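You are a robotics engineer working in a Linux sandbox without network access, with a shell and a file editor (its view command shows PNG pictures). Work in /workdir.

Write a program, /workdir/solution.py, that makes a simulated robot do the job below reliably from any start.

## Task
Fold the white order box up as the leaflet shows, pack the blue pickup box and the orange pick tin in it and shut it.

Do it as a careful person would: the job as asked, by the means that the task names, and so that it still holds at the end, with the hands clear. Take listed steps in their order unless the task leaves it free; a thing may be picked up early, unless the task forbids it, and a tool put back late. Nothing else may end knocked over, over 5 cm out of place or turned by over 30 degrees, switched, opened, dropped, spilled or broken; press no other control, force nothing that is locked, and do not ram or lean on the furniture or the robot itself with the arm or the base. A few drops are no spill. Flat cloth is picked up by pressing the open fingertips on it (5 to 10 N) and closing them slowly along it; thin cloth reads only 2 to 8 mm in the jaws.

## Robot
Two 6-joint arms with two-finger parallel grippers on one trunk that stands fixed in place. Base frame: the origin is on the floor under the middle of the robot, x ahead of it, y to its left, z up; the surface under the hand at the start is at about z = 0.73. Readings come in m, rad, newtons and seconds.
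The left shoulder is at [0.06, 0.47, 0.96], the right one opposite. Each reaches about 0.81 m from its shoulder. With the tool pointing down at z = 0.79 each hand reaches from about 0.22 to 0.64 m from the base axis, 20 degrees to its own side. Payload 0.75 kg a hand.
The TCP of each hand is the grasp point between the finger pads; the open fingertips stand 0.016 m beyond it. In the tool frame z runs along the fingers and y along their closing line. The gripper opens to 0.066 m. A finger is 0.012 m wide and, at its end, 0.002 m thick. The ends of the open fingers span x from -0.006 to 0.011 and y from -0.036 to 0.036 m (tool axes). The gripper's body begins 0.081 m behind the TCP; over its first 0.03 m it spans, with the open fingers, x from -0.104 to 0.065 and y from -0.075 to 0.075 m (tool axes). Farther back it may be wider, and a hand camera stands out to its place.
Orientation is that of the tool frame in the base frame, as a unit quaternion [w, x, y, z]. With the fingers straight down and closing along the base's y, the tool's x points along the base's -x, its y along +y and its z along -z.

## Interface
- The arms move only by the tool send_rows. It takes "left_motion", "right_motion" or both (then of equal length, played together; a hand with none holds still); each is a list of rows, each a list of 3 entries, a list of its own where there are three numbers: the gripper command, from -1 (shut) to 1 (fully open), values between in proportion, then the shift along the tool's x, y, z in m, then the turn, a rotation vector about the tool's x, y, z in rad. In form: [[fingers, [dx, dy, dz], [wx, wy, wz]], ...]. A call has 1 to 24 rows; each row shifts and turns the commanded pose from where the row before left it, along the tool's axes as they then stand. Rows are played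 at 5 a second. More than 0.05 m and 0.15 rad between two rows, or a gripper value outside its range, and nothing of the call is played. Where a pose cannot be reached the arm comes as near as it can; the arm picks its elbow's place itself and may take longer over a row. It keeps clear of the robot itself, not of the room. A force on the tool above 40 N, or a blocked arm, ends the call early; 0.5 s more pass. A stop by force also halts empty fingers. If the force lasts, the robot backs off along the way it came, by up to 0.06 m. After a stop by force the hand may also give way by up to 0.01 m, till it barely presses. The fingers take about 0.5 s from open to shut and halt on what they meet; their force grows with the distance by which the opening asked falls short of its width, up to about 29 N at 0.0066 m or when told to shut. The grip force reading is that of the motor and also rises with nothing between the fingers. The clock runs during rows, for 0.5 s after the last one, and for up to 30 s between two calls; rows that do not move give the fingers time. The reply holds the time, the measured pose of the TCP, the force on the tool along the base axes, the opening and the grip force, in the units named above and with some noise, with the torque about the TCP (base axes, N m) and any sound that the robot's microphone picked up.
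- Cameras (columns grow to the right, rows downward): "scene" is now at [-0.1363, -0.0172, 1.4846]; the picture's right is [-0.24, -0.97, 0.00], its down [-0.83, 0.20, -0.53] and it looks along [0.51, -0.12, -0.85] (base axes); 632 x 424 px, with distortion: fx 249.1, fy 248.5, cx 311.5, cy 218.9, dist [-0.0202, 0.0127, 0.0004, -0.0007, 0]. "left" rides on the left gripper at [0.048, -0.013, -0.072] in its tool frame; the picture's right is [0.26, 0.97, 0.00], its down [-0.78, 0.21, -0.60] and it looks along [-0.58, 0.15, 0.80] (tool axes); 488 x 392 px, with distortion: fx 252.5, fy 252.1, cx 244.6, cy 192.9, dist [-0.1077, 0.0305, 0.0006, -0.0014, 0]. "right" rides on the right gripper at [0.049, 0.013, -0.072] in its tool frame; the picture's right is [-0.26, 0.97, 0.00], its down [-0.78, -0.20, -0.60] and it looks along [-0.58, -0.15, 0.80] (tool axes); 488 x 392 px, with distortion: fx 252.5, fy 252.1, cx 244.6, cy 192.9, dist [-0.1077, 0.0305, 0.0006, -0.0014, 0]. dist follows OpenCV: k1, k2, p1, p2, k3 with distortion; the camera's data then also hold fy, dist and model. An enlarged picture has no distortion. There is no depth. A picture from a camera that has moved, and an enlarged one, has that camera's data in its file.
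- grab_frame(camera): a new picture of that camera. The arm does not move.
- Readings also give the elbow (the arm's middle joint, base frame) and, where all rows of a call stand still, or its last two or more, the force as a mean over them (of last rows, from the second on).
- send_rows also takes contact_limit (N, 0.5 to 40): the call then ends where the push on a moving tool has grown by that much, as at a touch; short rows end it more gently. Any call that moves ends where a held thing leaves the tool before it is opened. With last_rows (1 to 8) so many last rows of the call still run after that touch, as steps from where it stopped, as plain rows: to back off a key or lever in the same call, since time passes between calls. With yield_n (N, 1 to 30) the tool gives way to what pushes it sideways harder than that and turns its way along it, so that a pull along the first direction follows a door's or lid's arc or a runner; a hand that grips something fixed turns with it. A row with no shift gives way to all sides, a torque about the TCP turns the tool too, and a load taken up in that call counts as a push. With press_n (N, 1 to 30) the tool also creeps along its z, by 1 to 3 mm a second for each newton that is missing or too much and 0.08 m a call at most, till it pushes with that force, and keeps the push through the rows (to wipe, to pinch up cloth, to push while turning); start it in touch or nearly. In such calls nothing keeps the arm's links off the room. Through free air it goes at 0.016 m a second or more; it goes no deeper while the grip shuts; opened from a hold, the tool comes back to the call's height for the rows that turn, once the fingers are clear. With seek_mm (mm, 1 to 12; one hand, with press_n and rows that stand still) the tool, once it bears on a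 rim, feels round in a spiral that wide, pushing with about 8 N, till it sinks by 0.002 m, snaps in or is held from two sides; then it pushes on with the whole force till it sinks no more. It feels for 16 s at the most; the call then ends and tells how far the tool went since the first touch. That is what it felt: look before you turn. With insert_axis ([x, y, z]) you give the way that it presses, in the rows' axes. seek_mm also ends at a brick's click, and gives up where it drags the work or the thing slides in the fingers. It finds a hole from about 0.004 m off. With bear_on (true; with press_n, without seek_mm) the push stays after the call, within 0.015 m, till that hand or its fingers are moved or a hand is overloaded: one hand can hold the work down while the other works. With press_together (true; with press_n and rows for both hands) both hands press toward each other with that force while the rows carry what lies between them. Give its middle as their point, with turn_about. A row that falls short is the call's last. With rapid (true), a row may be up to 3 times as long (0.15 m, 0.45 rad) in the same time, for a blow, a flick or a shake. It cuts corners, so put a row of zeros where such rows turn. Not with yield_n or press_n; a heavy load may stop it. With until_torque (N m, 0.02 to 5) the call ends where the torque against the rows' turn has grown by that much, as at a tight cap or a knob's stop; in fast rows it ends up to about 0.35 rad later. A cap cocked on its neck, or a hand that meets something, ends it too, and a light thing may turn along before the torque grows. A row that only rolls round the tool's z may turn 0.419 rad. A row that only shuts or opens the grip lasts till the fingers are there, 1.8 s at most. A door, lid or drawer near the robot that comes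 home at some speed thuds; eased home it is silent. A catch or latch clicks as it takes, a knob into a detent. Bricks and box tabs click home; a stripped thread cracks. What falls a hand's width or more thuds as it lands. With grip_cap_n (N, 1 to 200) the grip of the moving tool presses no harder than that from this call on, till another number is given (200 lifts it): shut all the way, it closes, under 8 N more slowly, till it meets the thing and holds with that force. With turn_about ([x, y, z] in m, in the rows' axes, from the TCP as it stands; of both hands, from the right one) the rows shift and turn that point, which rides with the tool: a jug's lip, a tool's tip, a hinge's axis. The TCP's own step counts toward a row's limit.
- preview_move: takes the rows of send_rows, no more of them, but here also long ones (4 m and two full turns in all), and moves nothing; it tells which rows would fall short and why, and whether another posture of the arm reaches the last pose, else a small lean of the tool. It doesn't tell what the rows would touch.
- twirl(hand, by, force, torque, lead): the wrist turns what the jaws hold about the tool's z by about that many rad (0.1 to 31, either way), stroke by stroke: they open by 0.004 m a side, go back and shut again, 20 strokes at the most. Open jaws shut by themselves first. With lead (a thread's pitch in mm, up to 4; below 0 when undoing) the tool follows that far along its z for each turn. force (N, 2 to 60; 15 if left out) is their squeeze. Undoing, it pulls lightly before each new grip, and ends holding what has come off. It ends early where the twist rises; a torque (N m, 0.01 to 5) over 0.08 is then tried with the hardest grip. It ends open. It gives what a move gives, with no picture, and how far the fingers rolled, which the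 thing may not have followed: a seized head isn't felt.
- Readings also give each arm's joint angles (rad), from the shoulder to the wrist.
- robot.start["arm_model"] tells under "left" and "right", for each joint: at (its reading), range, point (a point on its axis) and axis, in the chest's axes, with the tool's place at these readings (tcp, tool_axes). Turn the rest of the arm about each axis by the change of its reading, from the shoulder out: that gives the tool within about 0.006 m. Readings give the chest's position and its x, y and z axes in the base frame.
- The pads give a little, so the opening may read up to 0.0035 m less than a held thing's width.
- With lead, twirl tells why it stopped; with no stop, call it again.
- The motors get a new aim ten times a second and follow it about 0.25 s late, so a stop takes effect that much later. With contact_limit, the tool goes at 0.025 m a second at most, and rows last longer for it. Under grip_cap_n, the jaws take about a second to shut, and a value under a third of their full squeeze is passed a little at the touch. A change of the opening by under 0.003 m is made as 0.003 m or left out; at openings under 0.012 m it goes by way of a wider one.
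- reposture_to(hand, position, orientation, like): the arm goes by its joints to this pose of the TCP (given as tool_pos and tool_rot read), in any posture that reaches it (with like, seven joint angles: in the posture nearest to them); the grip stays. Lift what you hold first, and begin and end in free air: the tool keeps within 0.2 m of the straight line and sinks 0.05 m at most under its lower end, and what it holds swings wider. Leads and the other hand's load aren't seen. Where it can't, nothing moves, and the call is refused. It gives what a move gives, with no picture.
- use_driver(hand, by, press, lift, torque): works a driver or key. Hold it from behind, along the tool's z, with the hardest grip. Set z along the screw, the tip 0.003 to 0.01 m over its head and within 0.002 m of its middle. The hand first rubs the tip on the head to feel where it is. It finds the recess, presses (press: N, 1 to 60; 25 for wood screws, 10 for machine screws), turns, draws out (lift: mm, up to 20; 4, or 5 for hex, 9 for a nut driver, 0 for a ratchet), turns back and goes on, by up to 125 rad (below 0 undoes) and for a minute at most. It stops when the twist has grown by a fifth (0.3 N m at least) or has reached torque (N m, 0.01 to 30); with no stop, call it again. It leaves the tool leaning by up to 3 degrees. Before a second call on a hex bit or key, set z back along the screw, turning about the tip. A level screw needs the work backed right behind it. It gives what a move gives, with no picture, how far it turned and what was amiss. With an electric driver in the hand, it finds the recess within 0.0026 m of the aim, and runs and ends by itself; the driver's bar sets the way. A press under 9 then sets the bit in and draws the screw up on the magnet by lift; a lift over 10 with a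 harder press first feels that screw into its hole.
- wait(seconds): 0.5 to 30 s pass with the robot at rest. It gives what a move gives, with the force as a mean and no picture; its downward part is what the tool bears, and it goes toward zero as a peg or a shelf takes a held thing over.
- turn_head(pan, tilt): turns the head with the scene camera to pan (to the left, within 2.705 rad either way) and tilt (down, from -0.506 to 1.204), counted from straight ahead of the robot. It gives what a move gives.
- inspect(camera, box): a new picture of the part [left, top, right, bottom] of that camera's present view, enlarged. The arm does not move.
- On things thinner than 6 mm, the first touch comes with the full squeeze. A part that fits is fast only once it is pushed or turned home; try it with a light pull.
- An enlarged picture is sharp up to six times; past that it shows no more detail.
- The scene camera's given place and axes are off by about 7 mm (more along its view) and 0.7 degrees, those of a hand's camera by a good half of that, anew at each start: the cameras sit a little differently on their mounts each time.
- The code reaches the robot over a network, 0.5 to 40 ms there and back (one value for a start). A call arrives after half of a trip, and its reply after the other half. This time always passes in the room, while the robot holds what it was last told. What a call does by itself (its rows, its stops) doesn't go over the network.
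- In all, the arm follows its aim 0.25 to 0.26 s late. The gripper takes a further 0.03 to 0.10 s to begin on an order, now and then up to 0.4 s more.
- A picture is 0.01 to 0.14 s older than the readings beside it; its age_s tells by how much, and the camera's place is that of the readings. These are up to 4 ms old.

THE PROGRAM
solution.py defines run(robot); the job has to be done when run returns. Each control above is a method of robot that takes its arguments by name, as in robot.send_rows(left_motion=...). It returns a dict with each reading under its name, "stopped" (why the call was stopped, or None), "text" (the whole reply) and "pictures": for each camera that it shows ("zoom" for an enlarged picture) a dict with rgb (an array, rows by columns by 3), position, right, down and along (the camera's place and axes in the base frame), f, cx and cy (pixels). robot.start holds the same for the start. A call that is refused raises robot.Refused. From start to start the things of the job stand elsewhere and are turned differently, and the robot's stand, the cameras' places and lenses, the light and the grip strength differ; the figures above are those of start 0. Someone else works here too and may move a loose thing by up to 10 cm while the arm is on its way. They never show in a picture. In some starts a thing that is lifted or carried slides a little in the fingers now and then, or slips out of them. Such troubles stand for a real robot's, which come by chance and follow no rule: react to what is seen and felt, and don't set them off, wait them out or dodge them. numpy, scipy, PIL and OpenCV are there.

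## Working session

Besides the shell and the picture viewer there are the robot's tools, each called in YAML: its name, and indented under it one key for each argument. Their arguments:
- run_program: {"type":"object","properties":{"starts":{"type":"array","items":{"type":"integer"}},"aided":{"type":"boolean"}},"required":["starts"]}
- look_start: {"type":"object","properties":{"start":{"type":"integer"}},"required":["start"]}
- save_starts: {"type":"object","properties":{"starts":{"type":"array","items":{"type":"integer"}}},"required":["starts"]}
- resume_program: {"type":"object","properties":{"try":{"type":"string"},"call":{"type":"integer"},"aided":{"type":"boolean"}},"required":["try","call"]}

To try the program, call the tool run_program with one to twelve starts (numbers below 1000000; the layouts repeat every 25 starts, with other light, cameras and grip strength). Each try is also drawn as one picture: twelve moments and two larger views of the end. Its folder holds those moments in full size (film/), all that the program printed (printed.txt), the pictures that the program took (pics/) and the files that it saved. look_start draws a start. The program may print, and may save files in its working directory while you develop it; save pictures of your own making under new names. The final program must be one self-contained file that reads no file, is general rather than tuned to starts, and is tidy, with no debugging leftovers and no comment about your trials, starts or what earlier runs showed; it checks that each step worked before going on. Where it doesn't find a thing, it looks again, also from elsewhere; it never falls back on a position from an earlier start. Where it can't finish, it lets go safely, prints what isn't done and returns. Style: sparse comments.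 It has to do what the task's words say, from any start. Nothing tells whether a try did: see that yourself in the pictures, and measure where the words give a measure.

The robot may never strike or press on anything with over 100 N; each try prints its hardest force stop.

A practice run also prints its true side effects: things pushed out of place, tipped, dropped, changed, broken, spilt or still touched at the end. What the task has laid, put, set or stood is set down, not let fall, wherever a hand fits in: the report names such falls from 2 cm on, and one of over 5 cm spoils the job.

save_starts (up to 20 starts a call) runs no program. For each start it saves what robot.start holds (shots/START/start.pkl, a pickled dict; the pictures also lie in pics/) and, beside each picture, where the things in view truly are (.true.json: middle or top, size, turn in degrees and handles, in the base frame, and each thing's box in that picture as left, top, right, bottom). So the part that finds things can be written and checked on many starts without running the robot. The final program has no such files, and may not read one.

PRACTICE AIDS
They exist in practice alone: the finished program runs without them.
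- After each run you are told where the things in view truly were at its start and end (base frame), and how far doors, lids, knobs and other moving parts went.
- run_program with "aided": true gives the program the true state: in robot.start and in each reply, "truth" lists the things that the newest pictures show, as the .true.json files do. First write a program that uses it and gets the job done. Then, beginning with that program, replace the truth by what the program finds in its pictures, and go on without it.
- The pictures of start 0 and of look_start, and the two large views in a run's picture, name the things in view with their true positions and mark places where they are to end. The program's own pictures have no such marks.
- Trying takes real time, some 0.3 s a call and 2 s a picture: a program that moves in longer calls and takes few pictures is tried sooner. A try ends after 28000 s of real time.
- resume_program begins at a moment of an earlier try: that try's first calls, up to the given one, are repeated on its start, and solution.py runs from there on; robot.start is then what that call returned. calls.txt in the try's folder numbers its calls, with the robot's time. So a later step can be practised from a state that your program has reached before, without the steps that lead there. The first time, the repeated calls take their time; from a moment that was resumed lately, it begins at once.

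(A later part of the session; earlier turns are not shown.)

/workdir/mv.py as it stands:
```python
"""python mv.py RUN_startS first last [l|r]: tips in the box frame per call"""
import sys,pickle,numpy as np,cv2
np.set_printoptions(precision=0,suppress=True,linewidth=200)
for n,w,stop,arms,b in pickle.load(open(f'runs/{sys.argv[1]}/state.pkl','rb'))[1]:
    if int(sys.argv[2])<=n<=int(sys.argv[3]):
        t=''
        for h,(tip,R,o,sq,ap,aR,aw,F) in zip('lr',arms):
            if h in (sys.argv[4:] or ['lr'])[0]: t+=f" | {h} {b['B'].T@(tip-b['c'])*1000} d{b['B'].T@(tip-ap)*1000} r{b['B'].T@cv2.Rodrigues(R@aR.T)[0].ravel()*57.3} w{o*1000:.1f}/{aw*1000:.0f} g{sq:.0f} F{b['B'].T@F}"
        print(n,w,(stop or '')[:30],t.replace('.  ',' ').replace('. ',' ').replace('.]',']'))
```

```bash
cd /workdir && cat src/f_lid.py src/g_job.py
```

```text
# The back wall's and the lid's angles while the box is held by its flat flap.
HUNG = 51, 52


class Lid(Tray):
    """Steps 6 to 8 of the leaflet."""

    def on_flap(self, box, flap, w=0.0, r=12):
        """Jaws on the faces of the lid's flap, leaning toward the left arm."""
        way = np.array([0, cos(flap), sin(flap)])
        p, L = box.lid(*([0, 183.2, 0] + r * way))
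        return Pose(p, L @ frame(sin(25) * X - cos(25) * way, np.cross(way, X)), w)

    def on_front(self, box, tilt=0, w=0.0):
        """Jaws on the faces of the front wall, with the tray tipped on that wall's foot."""
        Q, foot = rotv(box.B @ X * tilt * DEG), box.at(0, -100)
        return Pose(foot + Q @ (box.at(-40, -95, 24) - foot), Q @ frame(box.B @ [sin(25), 0, -cos(25)], box.B @ Y), w)

    def take_card(self, arm, pose, what):
        self.go(arm, *[pose.but(w=w) for w in (JAWS, 0.04, 0.02)], step=0.02, grip_cap_n=200)
        if not 0.001 < self.grip(arm, pose) < 0.005:
            raise Failed(f'the {what} was not gripped')

    def look_lid(self, *more):
        return self.look({name: self.box.angles[name] for name in ('back wall', 'lid', *more)})

    def above(self, pose):
        """The height at which open jaws pass over the box."""
        return np.vstack(corners(self.box))[:, 2].max() + 0.015 + JAWS / 2 * abs(pose.R[2, 1])

    def take_flap(self):
        """Grip the flap; the hand's pitch is kept where the wrist is at ease, and flap and lid give way to it."""
        back, lid, flap = (self.box.angles[name] for name in ('back wall', 'lid', 'lid flap'))
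        pitch = np.clip(back + lid + flap, 104, 140)
        wide = self.on_flap(self.box, pitch - back - lid, JAWS)
        self.travel(self.left, wide.back(0.05), self.above(wide))
        self.take_card(self.left, wide, 'flap')
        self.box = self.box.bent(*HUNG) if flap < 20 else self.box
        self.box = self.box.but({'lid flap': pitch - self.box.angles['back wall'] - self.box.angles['lid']})
        self.go(self.left, self.on_flap(self.box, self.box.angles['lid flap']), step=0.015)

    def carry(self, goal, r=12):
        """Swing the box round by its flap, and let go of it."""
        arm, flap = self.left, self.box.angles['lid flap']
        self.go(arm, *[self.on_flap(b, flap, r=r) for b in self.box.stages(goal, 16)], free=True)
        self.box = Box(goal.c, goal.yaw, self.box.angles).bent(42, 47)
        self.release(arm, arm.aim, 0.05)
        clear = arm.aim.back(0.05)
        self.go(arm, clear, clear.up(max(0, self.above(clear) - clear.p[2])))

    def take_wall(self, arm, hold, thick):
        self.travel(arm, hold.but(w=0.04).up(0.05))
        self.go(arm, hold.but(w=0.04), free=True, step=0.015)
        self.go(arm, hold.but(w=0.03), hold.but(w=0.015), grip_cap_n=200)
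        if not 0.4 * thick < self.grip(arm, hold) < thick + 0.004:
            raise Failed('a wall was not gripped')

    def drag(self, goal):
        """Slide the box by a wall; a long way round, or where no wall is in reach, it goes by its flap."""
        def track(spot, hand):
            return [Pose(b.at(*spot), b.B @ hand, 0.0) for b in self.box.stages(goal, 8)]
        front = self.box.yaw > -45 * DEG
        if front:
            grips = [(self.right, track((u, -95, 25), frame([sin(lean), 0, -cos(lean)], Y))) for u, lean in ((-15, 5), (-40, 25))]
        else:
            grips = [(arm, track((-91.5 * arm.side, 0, 26), frame(-Z, X))) for arm in self.arms]
        arm, way = max(grips, key=lambda grip: min(grip[0].room(grip[1]), 0.05 if grip[0] is self.left else 1))
        if self.box.angles['lid'] > 30 and (abs(goal.yaw - self.box.yaw) > 30 * DEG or arm.room(way) < -0.1):
            self.take_flap()
            return self.carry(goal)
        self.take_wall(arm, way[0], 0.009 if front else 0.003)
        self.go(arm, *way, way[-1], free=True)
        self.release(arm, arm.aim, 0.03)
        self.go(arm, arm.aim.up(0.05))
        self.box = Box(goal.c, goal.yaw, self.box.angles)

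    def raise_lid(self, goal):
        """Stand the back wall and the lid up, and turn the box to the goal by the flap."""
        box, arm, other = self.box, self.left, self.right
        names = 'back wall', 'lid', 'lid flap'  #D

        def at(back, lid, flap=0, r=12):
            return self.on_flap(box.bent(back, lid), flap, r=r)
        hold, flat = self.on_front(box), box.lid(0, 195)[0][2] < TABLE + 0.06
        back, lid = (13, 7) if flat else (box.angles['back wall'], box.angles['lid'])
        take = (at(10, 0).but(p=box.at(0, 327, 84)) if flat else at(back, lid)).but(w=JAWS)
        self.travel(arm, take.back(0.06), max(TABLE + 0.09, take.back(0.06).p[2]))
        self.take_wall(other, hold, 0.009)
        if flat:
            # Tipping the tray lifts the flap to the other hand.
            self.go(other, *[self.on_front(box, t) for t in (3, 6, 10, 14, 14)])
        self.take_card(arm, take.but(p=take.p + (other.tip - other.aim.p) @ box.B @ Y * box.B @ Y), 'flap')
        self.say('gripped', *names)  #D
        self.move({arm: [arm.aim.toward(at(back, lid), t) for t in (0.25, 0.5, 0.75, 1, 1)], other: [self.on_front(box, t) for t in (10 * flat, 6 * flat, 3 * flat, 0, -2)]})
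        box = Box(box.at(0, (other.tip - other.aim.p) @ box.B @ Y / MM), box.yaw, box.angles)
        self.go(arm, *[at(b, c, 0, 14 + b / 12) for b, c in np.linspace((back, lid), (92, 18), 11)[1:]], at(92, 25, 0, 21))
        self.say('A', *names)  #D
        down = -box.bent(42, 90).lid(0, 0)[1] @ Y
        self.go(arm, *[at(92 - 50 * t, 25 + 65 * t, -20 * t, 21 - 16 * t).but(F=6 * t * down) for t in np.linspace(0.15, 1, 7)])
        for push in (8, 10, 12, 15):
            if arm.tip[2] > arm.aim.p[2] + 0.004:
                self.go(arm, *[arm.aim.but(F=push * down)] * 2)
        self.say('B', *names, round((arm.tip - arm.aim.p)[2] / MM), round(np.linalg.norm(arm.aim.F)))  #D
        self.go(arm, at(46, 68, 0, 5), at(*HUNG, 0, 5), free=True)
        self.go(other, hold)
        self.release(other, hold, 0.03)
        self.go(other, hold.but(w=0.03).up(0.04), other.finger(box.at(0, -200, 80), 26).but(w=0.03))
        self.park(other)
        self.box = box.bent(*HUNG)
        self.carry(goal, 5)

    def on_wing(self, box, s, angle, w=0.0):
        """Jaws on the faces of a wing, from its upper end."""
        way = np.array([s * cos(angle), 0, sin(angle)])
        p, L = box.lid(*([87.3 * s, 140, 0] + 17 * way))
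        return Pose(p, L @ frame(-cos(62) * way - sin(62) * Y, np.cross(way, Y)), w)

    def round_wing(self, box, s, u, n, w):
        """Jaws across the lid's edge: their middle so far out from the wing's crease and off the lid."""
        p, L = box.lid((87.3 + u) * s, 125, n)
        wedge = sin(2) * (box.angles[SIDE[s] + ' lid wing'] > 40)
        return Pose(p, L @ frame([-s * cos(20), -sin(20), wedge], s * Z), w * MM)

    def wrap(self, box, s):
        """While the other hand holds the lid, slide the jaws over its edge and pinch the wing flat."""
        arm, other = self.hands(-s)
        rest, hold, ahead = box.angles[SIDE[s] + ' lid wing'], other.aim, 0
        self.travel(arm, self.round_wing(box, s, 65, 6, 34).up(0.04))
        for _ in range(2):
            if rest < 40:
                self.go(arm, self.round_wing(box, s, 60, 0, 60), free=True)
                self.go(arm, *[self.round_wing(box, s, -30, 0, w) for w in (60, 30)], step=0.02)
            else:
                # Wider jaws would take the wing by its edge, and it would prop them open.
                self.go(arm, self.round_wing(box, s, 55, 6 + ahead, 34), free=True)
                touch = 1.5 + 23 * cos(rest) / sin(rest)
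                depths = np.r_[touch + np.r_[16, 8, 3:-19:-3], np.linspace(touch - 22, -30, 4)]
                steps = [(u, np.interp(u - touch, (-13, 0), (10, 6 + ahead)), np.interp(u, (-20, 0), (32, 34))) for u in depths]
                way = [self.round_wing(box, s, *step) for step in steps + [(-30, 8, 25), (-30, 5, 16), (-30, 3, 9)]]
                self.creep({arm: way, other: [hold] * len(way)})
            self.say('in', *[np.round(box.B.T @ (a.tip - a.aim.p) / MM)[:2].astype(int).tolist() for a in (arm, other)])  #D
            opening = self.grip(arm, self.round_wing(box, s, -30, 1, 0))
            self.relax()
            self.move({arm: [arm.aim], other: [hold]})
            self.say('pinched', SIDE[s] + ' lid wing')  #D
            if 0.001 < opening < 0.012:
                return
            if opening > 0.001:
                self.unwrap(box, s)
            else:
                self.go(arm, self.round_wing(box, s, 55, 1, 0))
            ahead = -6 if opening > 0.001 else 7
        raise Failed('a wing was not pinched flat')

    def unwrap(self, box, s):
        self.go(self.hands(-s)[0], *[self.round_wing(box, s, *at) for at in ((-30, 7, 20), (-28, 14, 42), *[(-26, 22, 64)] * 3, (58, 22, 64))])

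    @contextlib.contextmanager
    def held(self, box, s):
        """The lid is held by this side's wing meanwhile."""
        self.wrap(box, s)
        try:
            yield
        finally:
            self.relax()
            self.unwrap(box, s)

    def fold_wing(self, s):
        """Roll a wing in by its faces and pinch it flat, while the other hand holds the lid's far edge."""
        box, arm, name = self.box, self.hands(-s)[0], SIDE[s] + ' lid wing'
        names = 'back wall', 'lid', name  #D
        wide = self.on_wing(box, s, box.angles[name], JAWS)
        self.travel(arm, wide.back(0.055), wide.back(0.07).p[2])
        self.take_card(arm, wide, 'wing')
        box = box.bent(box.angles['back wall'], 98 - box.angles['back wall'])
        self.go(arm, self.on_wing(box, s, box.angles[name]))
        self.say('taken', *names)  #D
        with self.held(box, -s):
            self.go(arm, *[self.on_wing(box, s, t) for t in np.linspace(box.angles[name], 142, 12)], self.on_wing(box, s, 142))
            self.say('rolled', *names)  #D
            self.go(arm, *[self.on_wing(box, s, t) for t in np.linspace(130, 70, 6)])
            self.release(arm, arm.aim, 0.03)
            above = arm.aim.back(0.045)
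            self.go(arm, above, above.but(R=self.on_wing(box, s, 10).R))
            box = box.but({name: 68})
            self.wrap(box, s)
            self.unwrap(box, s)

    def fold_flap(self):
        """Fold the flap in while the other hand holds the lid by a wing."""
        arm, other = self.left, self.right
        self.take_flap()
        start, box = self.box.angles['lid flap'], self.box.bent(41, 50)
        with self.held(self.box, 1):
            for way in (np.linspace(start + 15, start + 25, 3), np.r_[np.linspace(start + 33, 116, 9), 116], np.linspace(105, 52, 5)):
                self.move({arm: [self.on_flap(box, t) for t in way], other: [self.round_wing(box, 1, -30, 1, 0)]})
                self.say('folded', 'back wall', 'lid', 'lid flap')  #D
        self.park(other)
        self.box = box.but({'lid flap': 52})

    def shut(self):
        """One hand brings the lid down and backs the box; the other tucks the flap in."""
        box, left, right = self.box, self.left, self.right
        stop = right.finger(box.at(0, -104, 28), 50, box.B @ Y)
        names = 'back wall', 'lid', 'left lid wing', 'right lid wing', 'lid flap'  #D

        def behind(v, push=0):
            across = box.B @ [0, -sin(48), cos(48)]
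            return Pose(box.at(0, v, 32) + across * JAWS / 2, frame(box.B @ [0, -cos(48), -sin(48)], -across), JAWS, -push * box.B @ Y, Y * JAWS / 2)

        def tuck(gape, s, tilt, push=0, press=0):
            """One fingertip on the lid, so far from its crease; the other hangs over the flap."""
            p, L = box.bent(88, 92 - gape).lid(0, s, -HALF)
            across = L @ [0, cos(tilt), sin(tilt)]
            return Pose(p + across * JAWS / 2, frame(L @ [0, -sin(tilt), cos(tilt)], across), JAWS, -push * L @ Y - press * Z)
        self.move({left: left.route(behind(260), TABLE + 0.09), right: right.route(stop.back(0.015), TABLE + 0.09)}, free=True)
        self.go(right, stop, step=0.008)
        self.against(left, [behind(v, 0 if v > 190 else 4) for v in (220, 195, 180, 165, 150, 135, 120, 110, 102, 97, 97)], right, stop)
        self.say('lowered', *names)  #D
        if (left.tip - left.aim.p - right.tip + right.aim.p) @ box.B @ Y > 0.009:
            self.move({left: [behind(230)], right: [stop]})
            raise Failed('a wing caught on a side wall')
        over = tuck(32, 155, 32)
        self.go(right, stop.back(0.05), tuck(32, 240, 38).up(0.02), tuck(32, 200, 34).up(0.04), over.up(0.04), over.up(0.018), free=True)
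        self.go(right, over, tuck(22, 155, 22), step=0.012)
        for way in ([(21, 140, 20, 1), (20, 132, 18, 4), (19, 124, 17, 7)], [(18, 118, 16, 8), (17, 117, 16, 8)],
                    [(gape, 117, 16, 8, 2) for gape in (14, 12, 10)],
                    [(10, 121, 16, 3, 2), (10, 127, 16, 0, 2), (10, 134, 16, -1.5, 2), (10, 140, 16, -1.5, 2)], [(9, 140, 8, -1, 2), (7, 140, 0, 0, 3)]):
            self.move({right: [tuck(*step) for step in way], left: [behind(97 + 4 * (step[3] < 1), max(step[3], 0)) for step in way]})
            self.say('tuck', way[-1][0], *names)  #D
        self.go(left, behind(150).up(0.06))
        self.go(right, tuck(3, 140, -4, 0, 4), tuck(0, 140, -7, 0, 6), *[tuck(0, 140, -7, 0, 16)] * 2)
        self.go(right, tuck(0, 140, -7), tuck(0, 140, -7).up(0.08))


ROLLED = {'front wall': 89.5, 'wall top': 81, 'inner wall': 98, 'left side': 88.6, 'right side': 88.6,
          'left front ear': 89.6, 'right front ear': 89.6}
# Where the box has to lie for both hands to reach their work, the slack in that, and how it is brought there.
FOR_SIDES = Box((0.435, 0.12), 12 * DEG), (9, 15, 3.5), Tray.shift, ([(0, 290), (0, 230), (30, 170), (40, 120)], [(0, -170), (-40, -170), (0, -125)])
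FOR_TRAY = Box((0.392, 0.11), -3 * DEG), (9, 15, 3.5), Tray.shift, ([(0, 290), (0, 200)], [(0, -175), (0, -20)])
FOR_LID = Box((0.402, 0.1), -4 * DEG), (16, 22, 6), Lid.drag
FOR_WINGS = Box((0.328, 0.01), -89 * DEG), (13, 13, 4.5), Lid.drag
FOR_SHUTTING = Box((0.372, 0.04), -5 * DEG), (22, 20, 8), Lid.drag


class Job(Lid):
    def grasp(self, item, place):
        """The poses to take an item and to set it down that suit the arm best."""
        arm, grips = self.right, []
        for lean, flip, again in itertools.product((0, 10, -10, 20, -20, 30, -30), (0, 180), (90, 270)):
            hand = frame([sin(lean), 0, -cos(lean)], Y)
            take = Pose(place[:3] + Z * (0.005 + 0.005 * abs(sin(lean))), rotv(Z * (place[3] + flip * DEG)) @ hand)
            put = Pose(self.box.at(*item.spot, 3) + Z * (take.p - place[:3]), self.box.B @ rotv(Z * again * DEG) @ hand, 0.0)
            way = [take.up(0.08).toward(put.up(0.08), t) for t in np.linspace(0, 1, 8)]
            swing = np.linalg.norm(logr(take.R.T @ put.R))
            grips.append((min(arm.room([take, *way, put]), 0.4) - 0.002 * abs(lean) - 0.03 * swing, take, put))
        return max(grips, key=lambda grip: grip[0])[1:]

    def pack(self, item, place):
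        arm, views, (take, _) = self.right, [], self.grasp(item, place)
        for aside in ((0.04, 0, 0), (0.06, 0.04, -0.01), (0.03, -0.045, -0.02)):
            self.travel(arm, take.but(p=take.p + take.R @ aside).up(0.07))
            views.append(self.shoot(arm))
            seen = item.find(views + [self.zoom(place[None, :3], 0.12)], place[:2], 0.05) if len(views) > 1 else None
            self.keep('goods', (list(views), item.name, seen))  #D
            if seen is not None:
                break
        else:
            raise Failed(f'the {item.name} is not where it was seen')
        self.spotted(item, place, seen)  #D
        take, put = self.grasp(item, seen)
        self.travel(arm, take.up(0.04), TABLE + 0.05)
        self.go(arm, take, free=True, step=0.015)
        if abs(self.grip(arm, take, 12) - item.size[1]) > 0.006:
            raise Failed(f'the {item.name} was not gripped')
        way = [take.but(w=0).toward(put, t) for t in np.linspace(0, 1, 12)]
        apart = [np.abs(self.box.B.T @ (pose.p - self.box.c))[:2].max() for pose in way]
        self.go(arm, *[pose.up(TABLE + np.interp(d, (0.17, 0.21), (0.075, 0.05)) - pose.p[2]) for pose, d in zip(way, apart)], put.up(0.025), free=True)
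        if abs(arm.opening - item.size[1]) > 0.006:
            raise Failed(f'the {item.name} slipped from the fingers')
        self.go(arm, put.up(-0.003), put.up(-0.003), step=0.006)
        self.release(arm, put, min(item.size[1] + 0.016, JAWS))
        self.go(arm, arm.aim.up(0.09))

    def clear(self):
        """Let go of everything and lift the hands."""
        self.relax()
        here = {arm: Pose(arm.tip, arm.R, min(JAWS, arm.opening + 0.016)) for arm in self.arms if not arm.parked()}
        for ways in ({arm: [pose] * 5 for arm, pose in here.items()},
                     {arm: [pose.back(0.03).up(0.01), pose.back(0.04).up(0.06)] for arm, pose in here.items() if pose.p[2] < 1.0}):
            with contextlib.suppress(Failed, self.robot.Refused):
                self.move(ways, grip_cap_n=200, anyway=True)
        for arm in here:
            pose = arm.tcp(arm.q - arm.offset)
            with contextlib.suppress(self.robot.Refused):
                self.take(self.robot.reposture_to(hand=arm.name, position=pose.p.tolist(), orientation=np.roll(Rot.from_matrix(pose.R).as_quat(), 1).tolist()))
                arm.settle(arm.aim.w)
                arm.command = pose

    def attempt(self, step, *more):
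        try:
            step(*more)
        except (Failed, self.robot.Refused) as trouble:
            print('starting over:', str(trouble)[:160])
            self.trace(trouble)  #D
            self.clear()
        self.park()

    def bring(self, goal, slack, step, *more):
        """Have the box at the goal, within the slack (mm, mm, degrees)."""
        for ease in (1, 1, 1, 1.25, 1.5, 2):
            if (np.abs(np.r_[(self.box.c - goal.c)[:2] / MM, (self.box.yaw - goal.yaw) / DEG]) / slack < ease).all():
                return
            self.attempt(step, self, goal, *more)
            self.look_lid() if self.fixed else self.look()
        raise Failed('the box could not be brought into reach')

    def until(self, wanted, place, step, *more):
        """Do a step till its creases are seen to stand as wanted: the least and the usual angle of each."""
        for _ in range(4):
            self.bring(*place)
            self.attempt(step, *more)
            self.look({**{name: self.box.angles[name] for name in ('back wall', 'lid') if self.fixed}, **{name: usual for name, (_, usual) in wanted.items()}})
            if all(self.box.angles[name] >= least for name, (least, _) in wanted.items()):
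                return
        raise Failed('not folded: ' + ', '.join(wanted))

    def survey(self):
        self.park()
        for _ in range(3):
            self.box = self.find_blank()
            self.bring(*FOR_SIDES)
            self.attempt(self.calibrate)
            if self.calibrated:
                return self.look()
        raise Failed('the cameras could not be calibrated')

    def make_sides(self):
        for step, angles in ((self.pry, (4.5, 8)), (self.sweep, (66, 70))):
            for s in (1, -1):
                self.until({SIDE[s] + ' side': angles}, FOR_SIDES, step, s)

    def make_ears(self):
        for e, s in itertools.product((1, -1), repeat=2):
            self.until({f'{SIDE[s]} {END[e]} ear': (78, 88)}, FOR_TRAY, self.ear, s, e)

    def make_front(self):
        self.clicks = 0
        for _ in range(4):
            self.bring(*FOR_TRAY)
            self.attempt(self.roll)
            if self.clicks:
                self.box, self.fixed = self.box.but(ROLLED), (*ROLLED, 'left back ear', 'right back ear')
                return self.look()
            self.look(ROLLED)
        raise Failed('the tabs of the front wall did not click in')

    def make_lid(self):
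        self.until({'back wall': (30, 44), 'lid': (40, 52)}, FOR_LID, self.raise_lid, FOR_WINGS[0])

    def make_wings(self):
        self.until({'left lid wing': (82, 96)}, FOR_WINGS, self.fold_wing, -1)
        self.until({'left lid wing': (94, 101), 'right lid wing': (88, 96)}, FOR_WINGS, self.fold_wing, 1)

    def make_flap(self):
        def fold_and_carry():
            self.fold_flap()
            self.carry(FOR_SHUTTING[0])
        self.until({'lid flap': (42, 57)}, FOR_WINGS, fold_and_carry)
        self.bring(*FOR_SHUTTING)

    def fill(self):
        for item in GOODS:
            for left in range(5, -1, -1):
                place = self.find(item)
                self.park()
                self.look_lid()
                off = np.linalg.norm((place[:3] - self.box.at(*item.spot))[:2])
                if off < (0.022 if left > 2 else 0.04):
                    break
                if not left:
                    raise Failed(f'the {item.name} is not packed')
                self.attempt(self.pack, item, place)

    def close(self):
        self.until({'back wall': (82, 88), 'lid': (87, 93), 'lid flap': (0, 86)}, FOR_SHUTTING, self.shut)

    def work(self):
        for stage in (self.survey, self.make_sides, self.make_ears, self.make_front, self.make_lid, self.make_wings, self.make_flap, self.fill, self.close):
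            if self.begin(stage): continue  #D
            stage()


def run(robot):
    job = Job(robot)
    try:
        job.work()
    except (Failed, robot.Refused) as trouble:
        print('Not done:', str(trouble)[:200])
        job.trace(trouble)  #D
        job.clear()
    finally:  #D
        job.save()  #D
```

```bash
cd /workdir && cat dev/aid.py; ls runs/086_start5 runs/086_start21 runs/086_start23; du -sh runs/086_*; df -h /workdir; free -g; nproc
```

```text
import pickle, time, traceback
np.set_printoptions(precision=3, suppress=True, linewidth=200)
USE_TRUTH = False
RESUME = STOP = None
class Truth:
    def __init__(s, start):
        s.T = {}; s.fresh = set(); s.yaw = 0; s.c = None; s.add(start)
    def add(s, r):
        if 'truth' not in r: return
        T = {t['name'].replace('white order box ', ''): t for t in r['truth']}
        s.T.update(T); s.fresh = set(T)
        pts = [(T[k][f], uv) for k, f, uv in (('inside', 'top', (0, 0)), ('white order box', 'centre', (0, -1.7)), ('left side', 'pivot', (-91.5, -1.7)),
               ('right side', 'pivot', (91.5, -1.7)), ('front wall', 'pivot', (0, -98.3)), ('back wall', 'pivot', (0, 94.9))) if k in T]
        if not pts: return
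        P, Q = np.array([p[:2] for p, _ in pts]), np.array([q for _, q in pts]) / 1000
        s.z = np.mean([p[2] for p, _ in pts]) + 0.0015
        yaws = [T[k]['yaw'] * DEG for k in ('inside', 'white order box') if k in T]
        a = yaws[0] if yaws else s.yaw
        if np.ptp(Q, axis=0).max() > 0.09:
            p, q = P - P.mean(0), Q - Q.mean(0)
            b = np.arctan2((q[:, 0] * p[:, 1] - q[:, 1] * p[:, 0]).sum(), (p * q).sum())
            a = b if not yaws or abs(a - b) < 0.6 * DEG else a
        s.yaw, s.c = a, np.r_[(P - Q @ rotv(Z * a)[:2, :2].T).mean(0), TABLE]
    def box(s):
        return Box(s.c, s.yaw, {k: v['now'] for k, v in s.T.items() if 'now' in v})
class Spy:
    def __init__(s, robot, T): s.robot, s.T, s.start, s.Refused, s.calls, s.time = robot, T, robot.start, robot.Refused, 0, 0
    def __getattr__(s, k):
        def f(**kw):
            r = getattr(s.robot, k)(**kw); s.T.add(r); s.calls += 1; s.time = r.get('time_s', s.time)
            for l in r.get('text', '').splitlines():
                if 'heard' in l: print('  ', l[:80])
            return r
        return f
SHORT = {n: ''.join(w[0] for w in n.split()).upper() for n in NAMES}
Plain = Job
class Job(Plain):
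    def __init__(s, robot):
        s.T = Truth(robot.start); s.log = []; s.states = {}; s.moves = []; s.mock = type(robot).__name__ == 'Mock'; s.line = ''
        spy = Spy(robot, s.T)
        if RESUME: spy.start = dict(spy.start, pictures={c: spy.grab_frame(camera=c)['pictures'][c] for c in ('scene', 'left', 'right')})
        if RESUME and 'left_tool_pos' not in spy.start: spy.start = {**spy.wait(seconds=0.5), 'pictures': spy.start['pictures']}
        super().__init__(spy)
    def keep(s, tag, data): s.log.append((tag, data, s.T.box() if s.T.c is not None else None, set(s.T.fresh), dict(s.T.T)))
    def say(s, tag, *things):
        names = [t for t in things if isinstance(t, str) and t in PANELS]
        if names and s.T.c is not None: s.robot.grab_frame(camera='scene')
        t = [(f"{SHORT[t]}{s.T.T[t]['now']:.0f}" if t in s.T.fresh else '?') if isinstance(t, str) and t in PANELS else t for t in things]
        print(f' {tag}', *t, 'w%.0f/%.0f' % (s.left.opening * 1000, s.right.opening * 1000), end=';')
    def trace(s, e):
        print('  at', s.robot.calls, [f'{x.name}:{x.lineno}' for x in traceback.extract_tb(e.__traceback__)][1:])
        if not s.mock:
            for c in ('left', 'right'): s.robot.grab_frame(camera=c)
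            if hasattr(s, 'box'): s.zoom(np.vstack(corners(s.box)))
    def take(s, reply):
        r = super().take(reply); f = [x for x in traceback.extract_stack() if x.name not in ('take', 'play', 'move', 'go', 'against', 'travel', 'both')][-1]
        s.moves.append((s.robot.calls, f'{f.name}:{f.lineno}', reply.get('stopped'), [(a.tip, a.R, a.opening, a.squeeze, a.aim.p, a.aim.R, a.aim.w, a.push()) for a in s.arms], dict(vars(s.box)) if hasattr(s, 'box') else None))
        return r
    def begin(s, stage):
        global RESUME
        if isinstance(RESUME, list): RESUME = min(RESUME, key=lambda st: np.abs(st['arms'][0]['q'] - st['arms'][0]['offset'] - s.left.q).sum() + np.abs(st['arms'][1]['q'] - st['arms'][1]['offset'] - s.right.q).sum())
        if RESUME:
            if stage.__name__ != RESUME['stage']: return True
            s.restore(RESUME); RESUME = None
        s.states[stage.__name__] = s.state(stage.__name__)
        if stage.__name__ == STOP: raise Failed('stop')
    def restore(s, st):
        s.box = Box(*st['box']); s.fix, s.fixed, s.calibrated, s.gauge = st['fix'], st['fixed'] and (*ROLLED, 'left back ear', 'right back ear'), True, st['gauge']; s.robot.calls += st['calls']; s.T.T = st['T']; s.T.c, s.T.yaw = st['Tc']
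        for a, v, (gp, gR, tp, tR, hid) in zip(s.arms, st['arms'], st['cameras']):
            vars(a).update({k: Pose(**x) if isinstance(x, dict) else x for k, x in v.items()})
            c = s.cameras[a]; c.given = c.given.seen_from(gp, gR); c.true = c.given.seen_from(tp, tR); c.true.hidden = hid
        vars(s).update(st.get('more', {}))
    def state(s, stage):
        if not s.calibrated: return None
        return copy.deepcopy(dict(stage=stage, calls=s.robot.calls, box=(s.box.c, s.box.yaw, s.box.angles), fix=s.fix, fixed=s.fixed, gauge=getattr(s, 'gauge', (np.eye(3), 0, 0, 0)), T=s.T.T, Tc=(s.T.c, s.T.yaw),
            arms=[{k: vars(x) if isinstance(x, Pose) else x for k, x in vars(a).items()} for a in s.arms],
            cameras=[(c.given.p, c.given.R, c.true.p, c.true.R, c.true.hidden) for c in s.cameras.values()]))
    def save(s):
        def plain(x):
            if isinstance(x, View): return dict(kind='view', K=x.K, p=x.p, R=x.R, rgb=cv2.imencode('.jpg', x.rgb[..., ::-1], [cv2.IMWRITE_JPEG_QUALITY, 97, cv2.IMWRITE_JPEG_SAMPLING_FACTOR, cv2.IMWRITE_JPEG_SAMPLING_FACTOR_444])[1], hidden=cv2.imencode('.png', x.hidden)[1])
            if isinstance(x, Box): return dict(kind='box', c=x.c, yaw=x.yaw, angles=x.angles)
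            if isinstance(x, Arm): return x.name
            return type(x)(map(plain, x)) if isinstance(x, (list, tuple)) else x
        pickle.dump(plain(s.log), open('log.pkl', 'wb')); pickle.dump((s.states, s.moves), open('state.pkl', 'wb'))
    def find_blank(s):
        if s.mock: return s.T.box()
        b = super().find_blank(); s.show('found', b, ()); return b
    def calibrate(s):
        if s.mock: s.calibrated = True; return
        super().calibrate(); b = s.box; s.show('calibrated', b, ())
        if s.T.c is not None: t = s.T.box(); s.gauge = rotv(Z * (b.yaw - t.yaw)), t.c, b.c, b.yaw - t.yaw
    def true(s):
        t = s.T.box(); R, a, b, turn = getattr(s, 'gauge', (np.eye(3), 0, 0, 0))
        return Box(b + R @ (t.c - a), t.yaw + turn, t.angles)
    def show(s, tag, b, names):
        text = f"\n[{s.robot.calls}] {tag}{b.c[0]*1000:.0f} {b.c[1]*1000:.0f} {b.yaw/DEG:.0f} " + ' '.join(f'{SHORT[n]}{b.angles[n]:.0f}' for n in names)
        if s.T.c is not None:
            t = s.true(); e = np.r_[(b.c - t.c)[:2] * 1000, (b.yaw - t.yaw) / DEG]
            if np.abs(e * [1, 1, 2]).max() > 3: text += ' ERR %.0f %.0f %.1f' % tuple(e)
            text += ''.join(f' !{SHORT[n]}{t.angles[n]:.0f}{b.angles[n]-t.angles[n]:+.0f}' for n in NAMES if n in s.T.fresh and abs(b.angles[n] - t.angles[n]) > (3.5 if n in names else 9))
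        print(text, end=';')
    def look(s, changes=None):
        changes = changes or {}
        if s.mock: s.box = s.box.but(changes); return s.box
        was = s.box
        try: super().look(changes)
        except Failed:
            print(' LOST', end='')
            if not (USE_TRUTH and s.T.c is not None): raise
        finally: s.keep('look', (s.views, was, changes, s.fixed if s.calibrated else NAMES, s.robot.calls))
        s.show('', s.box, changes)
        if min(s.shares) < 0.6: print(s.shares, end='')
        if USE_TRUTH and s.fixed and s.T.c is not None:
            t = s.true(); s.box = Box(t.c, t.yaw, {**s.box.angles, **{n: t.angles[n] for n in s.T.fresh if n in PANELS}})
        return s.box
    def truth_of(s, item):
        t = s.T.T[item.name]; R, a, b, turn = getattr(s, 'gauge', (np.eye(3), 0, 0, 0))
        return np.r_[b + R @ (np.array(t['centre']) - a) - Z * item.size[2] / 2, t['yaw'] * DEG + turn]
    def spotted(s, item, *places):
        print(f'\n[{s.robot.calls}]', item.name[:4], getattr(item, 'scores', ''), end=' ')
        for p in places:
            e = p - s.truth_of(item) if s.T.c is not None else p
            print('%.0f %.0f %.0f %.0f' % (*e[:3] * 1000, (e[3] / DEG + 90) % 180 - 90), end=' | ')
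    def find(s, item):
        if s.mock:
            if hasattr(item, 'done'): return np.r_[s.box.at(*item.spot), 0]
            item.done = True; item.find = lambda *a: s.truth_of(item); return s.truth_of(item)
        try: p = super().find(item)
        except Failed:
            print(' NOT FOUND', item.scores, end='')
            if not (USE_TRUTH and s.T.c is not None): raise
            p = s.truth_of(item)
        s.spotted(item, p); return p
runs/086_start21:
pics
printed.txt
solution.py

runs/086_start23:
pics
printed.txt
solution.py

runs/086_start5:
calls.txt
film
film.png
log.pkl
pics
printed.txt
solution.py
state.pkl
68M	runs/086_start0
71M	runs/086_start12
66M	runs/086_start16
65M	runs/086_start18
63M	runs/086_start19
51M	runs/086_start21
47M	runs/086_start23
69M	runs/086_start24
74M	runs/086_start5
68M	runs/086_start8
Filesystem      Size  Used Avail Use% Mounted on
/dev/vda        252G  3.8G   78G   5% /
               total        used        free      shared  buff/cache   available
Mem:               3           0           3           0           0           3
Swap:              0           0           0
2
```

```bash
cd /workdir && tail -c 1500 runs/086_start21/printed.txt; echo; echo ------; tail -c 1500 runs/086_start23/printed.txt; echo; ls runs/086_start21/pics | tail -3; ls runs/086_start23/pics | tail -3;  ls runs/086_start5/pics | wc -l; echo -----; cat runs/086_start8/printed.txt | tail -c 2500
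```

```text
FE57 RS74 -1 w0/60; round RFE167 w0/16;
[322] 397 108 -2 RFE90; half LFE64 LS86 1 w0/60; round LFE165 w0/16;
[343] 397 108 -2 LFE90; tipped LS92 FW42 w3/0;
[365] 396 100 -7 LS91 FW15; over FW90 WT61 IW14 w3/57; down FW90 WT97 IW55 LFE90 RFE90 w4/34; vice FW90 WT70 IW110 w3/9;   heard: click, click
 press 2 WT80 [78.0, 7.0, 16.0] w0/9;
[420] 399 101 -8 ; gripped ? L-3 LF2 w2/8; A BW90 L22 LF0 w2/9; B ? L90 LF-16 4 6 w2/8;
[474] 342 12 -88 BW39 L42;
[495] 332 11 -90 BW39 L42; taken BW47 L51 LLW-0 w2/66; in [0, -3] [2, 3] w2/30; pinched RLW1 w2/2; rolled BW44 L52 LLW134 w2/2; (left the tool) w24/2; (left the tool) w17/2; in [-1, 1] [2, 3] w13/2; pinched LLW172 w5/2;
[586] 333 7 -92 BW41 L43 LLW106 !LLW99+7;[0.7, 0.7, 0.5] taken BW42 L55 RLW0 w64/2; (left the tool) w16/2; in [0, 0] [-1, 0] w7/2; pinched LLW172 w7/2; rolled BW46 L52 RLW134 w7/2; in [0, -1] [1, -1] w7/9; pinched RLW172 w7/6;
[705] 340 13 -90 BW40 L43 LLW106 RLW101;[0.8, 0.7, 0.5] in [-3, -1] [2, -3] w2/8; pinched RLW172 w2/7; folded BW42 L50 LF24 w2/8; folded BW43 L49 LF113 w2/8; folded BW43 L47 LF53 w2/7;
[786] 377 32 -10 BW34 L44 LF54;
[788] blue (array([0.28]), np.float64(1.0)) 2 2 -3 -0 | 
[791] 377 32 -11 BW34 L45;
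[800] blue (array([0.21]), np.float64(1.0)) 2 2 -3 -0 | 0 2 0 -1 | 
[822] blue (array([0.26]), np.float64(1.0)) 1 2 -3 0 | 
[825] 378 34 -11 BW34 L44;
[827] oran (array([0.31]), np.float64(1.0)) -1 3 1 0 | 
[830] 378 34 -11 BW33 L44;
[837] oran (array([0.25]), np.float64(1.0)) -1 3 1 0 | 0 2 0 -0 | 
------
8 108 2 ;
[259] 404 108 -1 ;
[270] 398 109 -2 ; half RBE62 RS80 0 w60/0; round RBE165 w16/0;
[291] 398 109 -2 RBE86; half LBE66 LS85 0 w60/0; round LBE167 w15/0;
[312] 398 109 -2 LBE88; half RFE55 RS79 1 w0/60; round RFE172 w0/15;
[333] 400 108 -2 RFE93; half LFE61 LS88 3 w0/60; round LFE165 w0/14;
[354] 400 108 -2 LFE90; tipped LS92 FW41 w3/0;
[376] 401 102 -6 LS91 FW16; over FW91 WT64 IW14 w3/57; down FW90 WT97 IW57 LFE90 RFE90 w3/34; vice FW90 WT70 IW111 w3/9;   heard: click, click
 press 2 WT80 [90.0, 1.0, 44.0] w0/9;
[431] 405 101 -6 ; gripped ? L-2 LF0 w2/8; A BW90 L21 LF1 w2/9; B ? L97 LF-14 2 8 w2/8;
[487] 334 16 -88 BW41 L48; taken BW44 L54 LLW-0 w2/66; in [-2, 1] [1, 2] w2/30; pinched RLW1 w2/2; rolled BW43 L53 LLW133 w2/2; (left the tool) w25/2; (left the tool) w16/2; (left the tool) w7/2; in [-3, 2] [1, 3] w10/2; pinched LLW165 w8/2;
[580] 338 14 -89 BW42 L50 LLW104 !LLW96+7; taken BW44 L54 RLW0 w64/2; in [-1, 0] [-3, -1] w9/2; pinched LLW172 w6/2; rolled BW46 L51 RLW134 w7/2; (left the tool) w6/14; (left the tool) w6/9; in [1, 1] [1, 1] w6/9; pinched RLW172 w6/5;
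[703] 342 19 -88 BW44 L48 LLW105 RLW102;
[724] 331 11 -89 BW46 L44 !L48-4; (left the tool) w2/8; in [-1, 0] [2, -1] w2/8; pinched RLW172 w2/7; folded BW37 L54 LF24 w2/7; folded BW39 L53 LF114 w2/7; folded BW38 L54 LF52 w2/6;
[809] 374 32 -8 BW33 L50 LF54;
[811] blue (array([0.34]), np.float64(1.0)) 2 3 -3 -0 | 
[814] 374 32 -8 BW32 L50;
[823] blue (array([0.29]), np.float64(1.0)) 2 3 -3 -0 | 1 1 -4 -0 | 
900_right.png
901_zoom.json
901_zoom.png
862_right.png
863_zoom.json
863_zoom.png
304
-----
5 w66/66;
[72] calibrated434 126 14  ERR 3 4 0.7;
[77] 433 126 14 ; engaged 50 [49, 0] w0/51; pried RS33 w0/51;
[97] 435 126 14 RS8; engaged 48 [48, 0] w50/0; pried LS32 w50/0;
[121] 436 128 14 LS7; engaged 46 [47, 0] w37/0; swept RS135 w36/0;
[155] 431 128 16 RS69;
[166] 435 120 13 ; engaged 48 [47, 1] w0/37; swept LS134 w0/36;
[198] 442 122 16 LS67;
[211] 410 109 2 ;
[222] 402 108 -1 ;
[233] 397 108 -2 ; half RBE64 RS80 -3 w60/0; round RBE168 w15/0;
[254] 399 110 -2 RBE87; half LBE67 LS82 1 w60/0; round LBE168 w14/0;
[275] 399 111 -2 LBE89; half RFE57 RS79 -3 w0/60; round RFE171 w0/15;
[296] 400 111 -2 RFE93; half LFE63 LS86 0 w0/60; round LFE169 w0/14;
[317] 400 110 -2 LFE92; tipped LS92 FW40 w3/0;
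[339] 396 102 -6 LS90 FW15; over FW90 WT65 IW14 w3/57; down FW90 WT97 IW56 LFE90 RFE90 w3/33; vice FW90 WT70 IW110 w3/9;   heard: click, click
 press 2 WT81 [89.0, 5.0, 42.0] w0/9;
[394] 394 105 -6 ; gripped ? L-2 LF1 w2/8; A BW90 L22 LF-0 w2/9; B ? L98 LF-15 0 8 w2/8;
[450] 335 12 -88 BW42 L48; taken BW44 L54 LLW0 w2/66; in [-1, -1] [1, 0] w2/30; pinched RLW0 w2/2; rolled BW43 L53 LLW134 w2/2; (left the tool) w24/2; (left the tool) w16/2; in [-1, 3] [2, 3] w8/2; pinched LLW169 w8/2;
[549] 338 11 -90 BW42 L50 LLW103;[0.7, 0.5, 0.7] taken BW43 L54 RLW0 w64/2; in [1, 0] [-2, -2] w7/2; pinched LLW172 w6/2; rolled BW43 L51 RLW132 w7/2; (left the tool) w6/23; (left the tool) w6/15; (left the tool) w6/6; in [0, 0] [0, 1] w6/10; pinched RLW172 w6/6;
[674] 345 12 -88 BW43 L49 LLW106 RLW105 !RLW101+4;[0.7, 0.5, 0.6]
[695] 329 9 -89 BW43 L48;[0.7, 0.5, 0.6] in [-2, -2] [2, -3] w2/7; pinched RLW172 w2/7; folded BW41 L52 LF23 w2/7; folded BW42 L52 LF112 w2/7; folded BW42 L50 LF53 w2/7;
[776] 376 43 -8 BW34 L50 LF51;
[778] blue (array([0.39]), np.float64(1.0)) 3 1 -3 0 | 
[781] 376 43 -8 BW34 L50;
[788] blue (array([0.21]), np.float64(1.0)) 3 1 -3 0 | -2 2 3 -0 | 
[828] blue (array([0.4]), np.float64(1.0)) -3 1 7 -1 | 
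[833] 377 44 -8 BW34 L51;
[835] oran (array([0.5]), np.float64(1.0)) -2 2 2 -1 | 
[838] 377 44 -8 BW34 L51;
[845] oran (array([0.25]), np.float64(1.0)) -2 2 2 -1 | -2 2 2 -0 | 
[871] oran (array([0.62]), np.float64(1.0)) 1 2 -2 -2 | 
[874] 376 44 -9 BW34 L51; lowered BW90 L61 LLW103 RLW103 LF52 w65/0; tuck 19 BW86 L75 LLW103 RLW103 LF98 w66/66; tuck 17 BW86 L76 LLW103 RLW103 LF111 w66/66; tuck 10 BW87 L83 LLW103 RLW103 LF111 w66/66; tuck 10 BW87 L84 LLW103 RLW103 LF91 w65/66; tuck 7 BW87 L89 LLW103 RLW103 LF90 w65/66;
[911] 377 35 -9 BW86 L96 LF72 !LF85-13;
```

View /workdir/runs/086_start5/film.png

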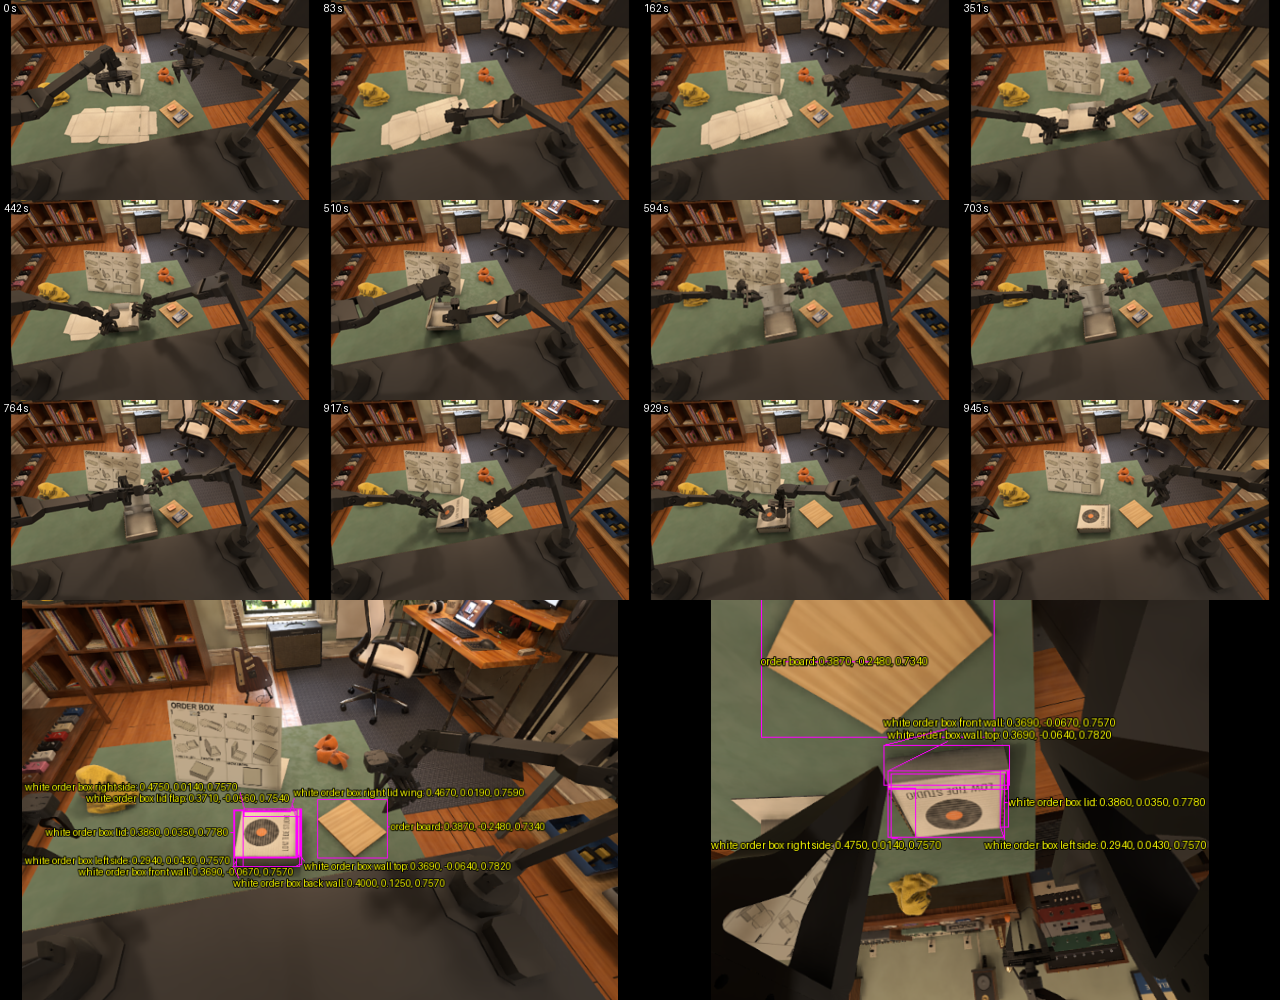

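```bash
cd /workdir && for d in runs/086_*; do echo $d $(stat -c '%y' $d/solution.py | cut -c12-19) first $(stat -c '%y' $d/pics/$(ls $d/pics | head -1) | cut -c12-19) last $(stat -c '%y' $d/pics/$(ls $d/pics | tail -1) | cut -c12-19) $(ls $d/pics | tail -1) $(stat -c '%y' $d/printed.txt | cut -c12-19); done; tail -5 runs/086_start5/calls.txt | cut -c1-200; head -20 runs/086_start5/calls.txt | cut -c1-200
```

```text
runs/086_start0 08:12:35 first 00:00:00 last 00:00:00 990_zoom.png 09:43:36
runs/086_start12 08:13:12 first 00:00:00 last 00:00:00 940_zoom.png 09:40:25
runs/086_start16 08:12:35 first 00:00:00 last 00:00:00 971_zoom.png 09:38:06
runs/086_start18 08:13:58 first 00:00:00 last 00:00:00 922_zoom.png 09:38:28
runs/086_start19 08:13:18 first 00:00:00 last 00:00:00 945_zoom.png 09:38:19
runs/086_start21 08:13:18 first 00:00:00 last 00:00:00 901_zoom.png 09:25:16
runs/086_start23 08:12:32 first 00:00:00 last 00:00:00 863_zoom.png 09:13:08
runs/086_start24 08:13:55 first 00:00:00 last 00:00:00 946_zoom.png 09:40:22
runs/086_start5 08:13:14 first 00:00:00 last 00:00:00 999_left.png 09:42:14
runs/086_start8 08:12:34 first 00:00:00 last 00:00:00 955_zoom.png 09:41:09
955 938.8 s preview_move
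956 944.0 s send_rows
957 944.2 s grab_frame
958 944.5 s grab_frame
959 944.7 s inspect
1 0.1 s preview_move
2 5.4 s send_rows
3 5.4 s preview_move
4 6.7 s send_rows
5 6.8 s inspect
6 7.6 s preview_move
7 12.3 s send_rows
8 12.4 s preview_move
9 17.7 s send_rows
10 17.7 s preview_move
11 18.4 s send_rows
12 18.5 s preview_move
13 19.4 s send_rows
14 19.4 s preview_move
15 23.7 s send_rows
16 23.7 s inspect
17 24.1 s preview_move
18 28.9 s send_rows
19 28.9 s preview_move
20 32.6 s send_rows
```

```bash
cd /workdir; python mv.py 086_start8 788 828 r | cut -c1-220
```

```text
790 pack:1366   | r [ 126 -297  62] d[-2 -1 0] r[-0 0 0] w64.3/66 g0 F[ 2 1 -2]
792 pack:1366   | r [ 135 -294  58] d[-2 -1 0] r[-0 1 0] w64.3/66 g0 F[ 4 2 -3]
794 pack:1367   | r [ 138 -294  19] d[ 0 -1 2] r[ 0 -0 -0] w64.3/66 g0 F[-0 -0 -1]
796 grip:286   | r [ 136 -295  16] d[-1 -2 -1] r[-0 0 0] w51.5/0 g10 F[ 1 1 -0]
798 grip:286   | r [ 136 -296  16] d[-1 -3 -1] r[-0 0 0] w51.5/0 g10 F[ 1 2 -2]
800 pack:1372   | r [-31 -21 26] d[-3 -6 -8] r[-2 -0 0] w51.5/0 g10 F[-0 2 2]
802 pack:1375   | r [-24 -18  7] d[ 4 -3 2] r[-1 -0 -1] w51.5/0 g10 F[-0 3 -2]
804 release:293   | r [-24 -16 10] d[ 4 -1 1] r[-0 -0 -1] w65.9/66 g0 F[-2 -2 4]
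806 pack:1377   | r [-25 -18 97] d[ 3 -3 -2] r[-0 -0 -0] w65.9/66 g0 F[-1 1 0]
808 park:300   | r [   9 -234 207] d[2 0 4] r[ 0 -1 -0] w65.9/66 g0 F[-1 1 -2]
810 park:300   | r [ -26 -330 213] d[2 1 3] r[ 1 -1 -0] w65.9/66 g0 F[-1 -0 -4]
814 find:797   | r [  33 -331 142] d[0 0 2] r[-0 -0 0] w65.9/66 g0 F[-0 0 -2]
818 find:797   | r [-17 -72 140] d[ 3 -2 0] r[-1 -0 0] w65.9/66 g0 F[ 1 4 -2]
822 find:797   | r [ 189 -292 142] d[ 1 -3 2] r[ 1 -0 -1] w65.9/66 g0 F[-1 0 -1]
826 find:797   | r [ -42 -229 142] d[1 2 2] r[ 0 -1 1] w65.9/66 g0 F[-0 0 -2]
```

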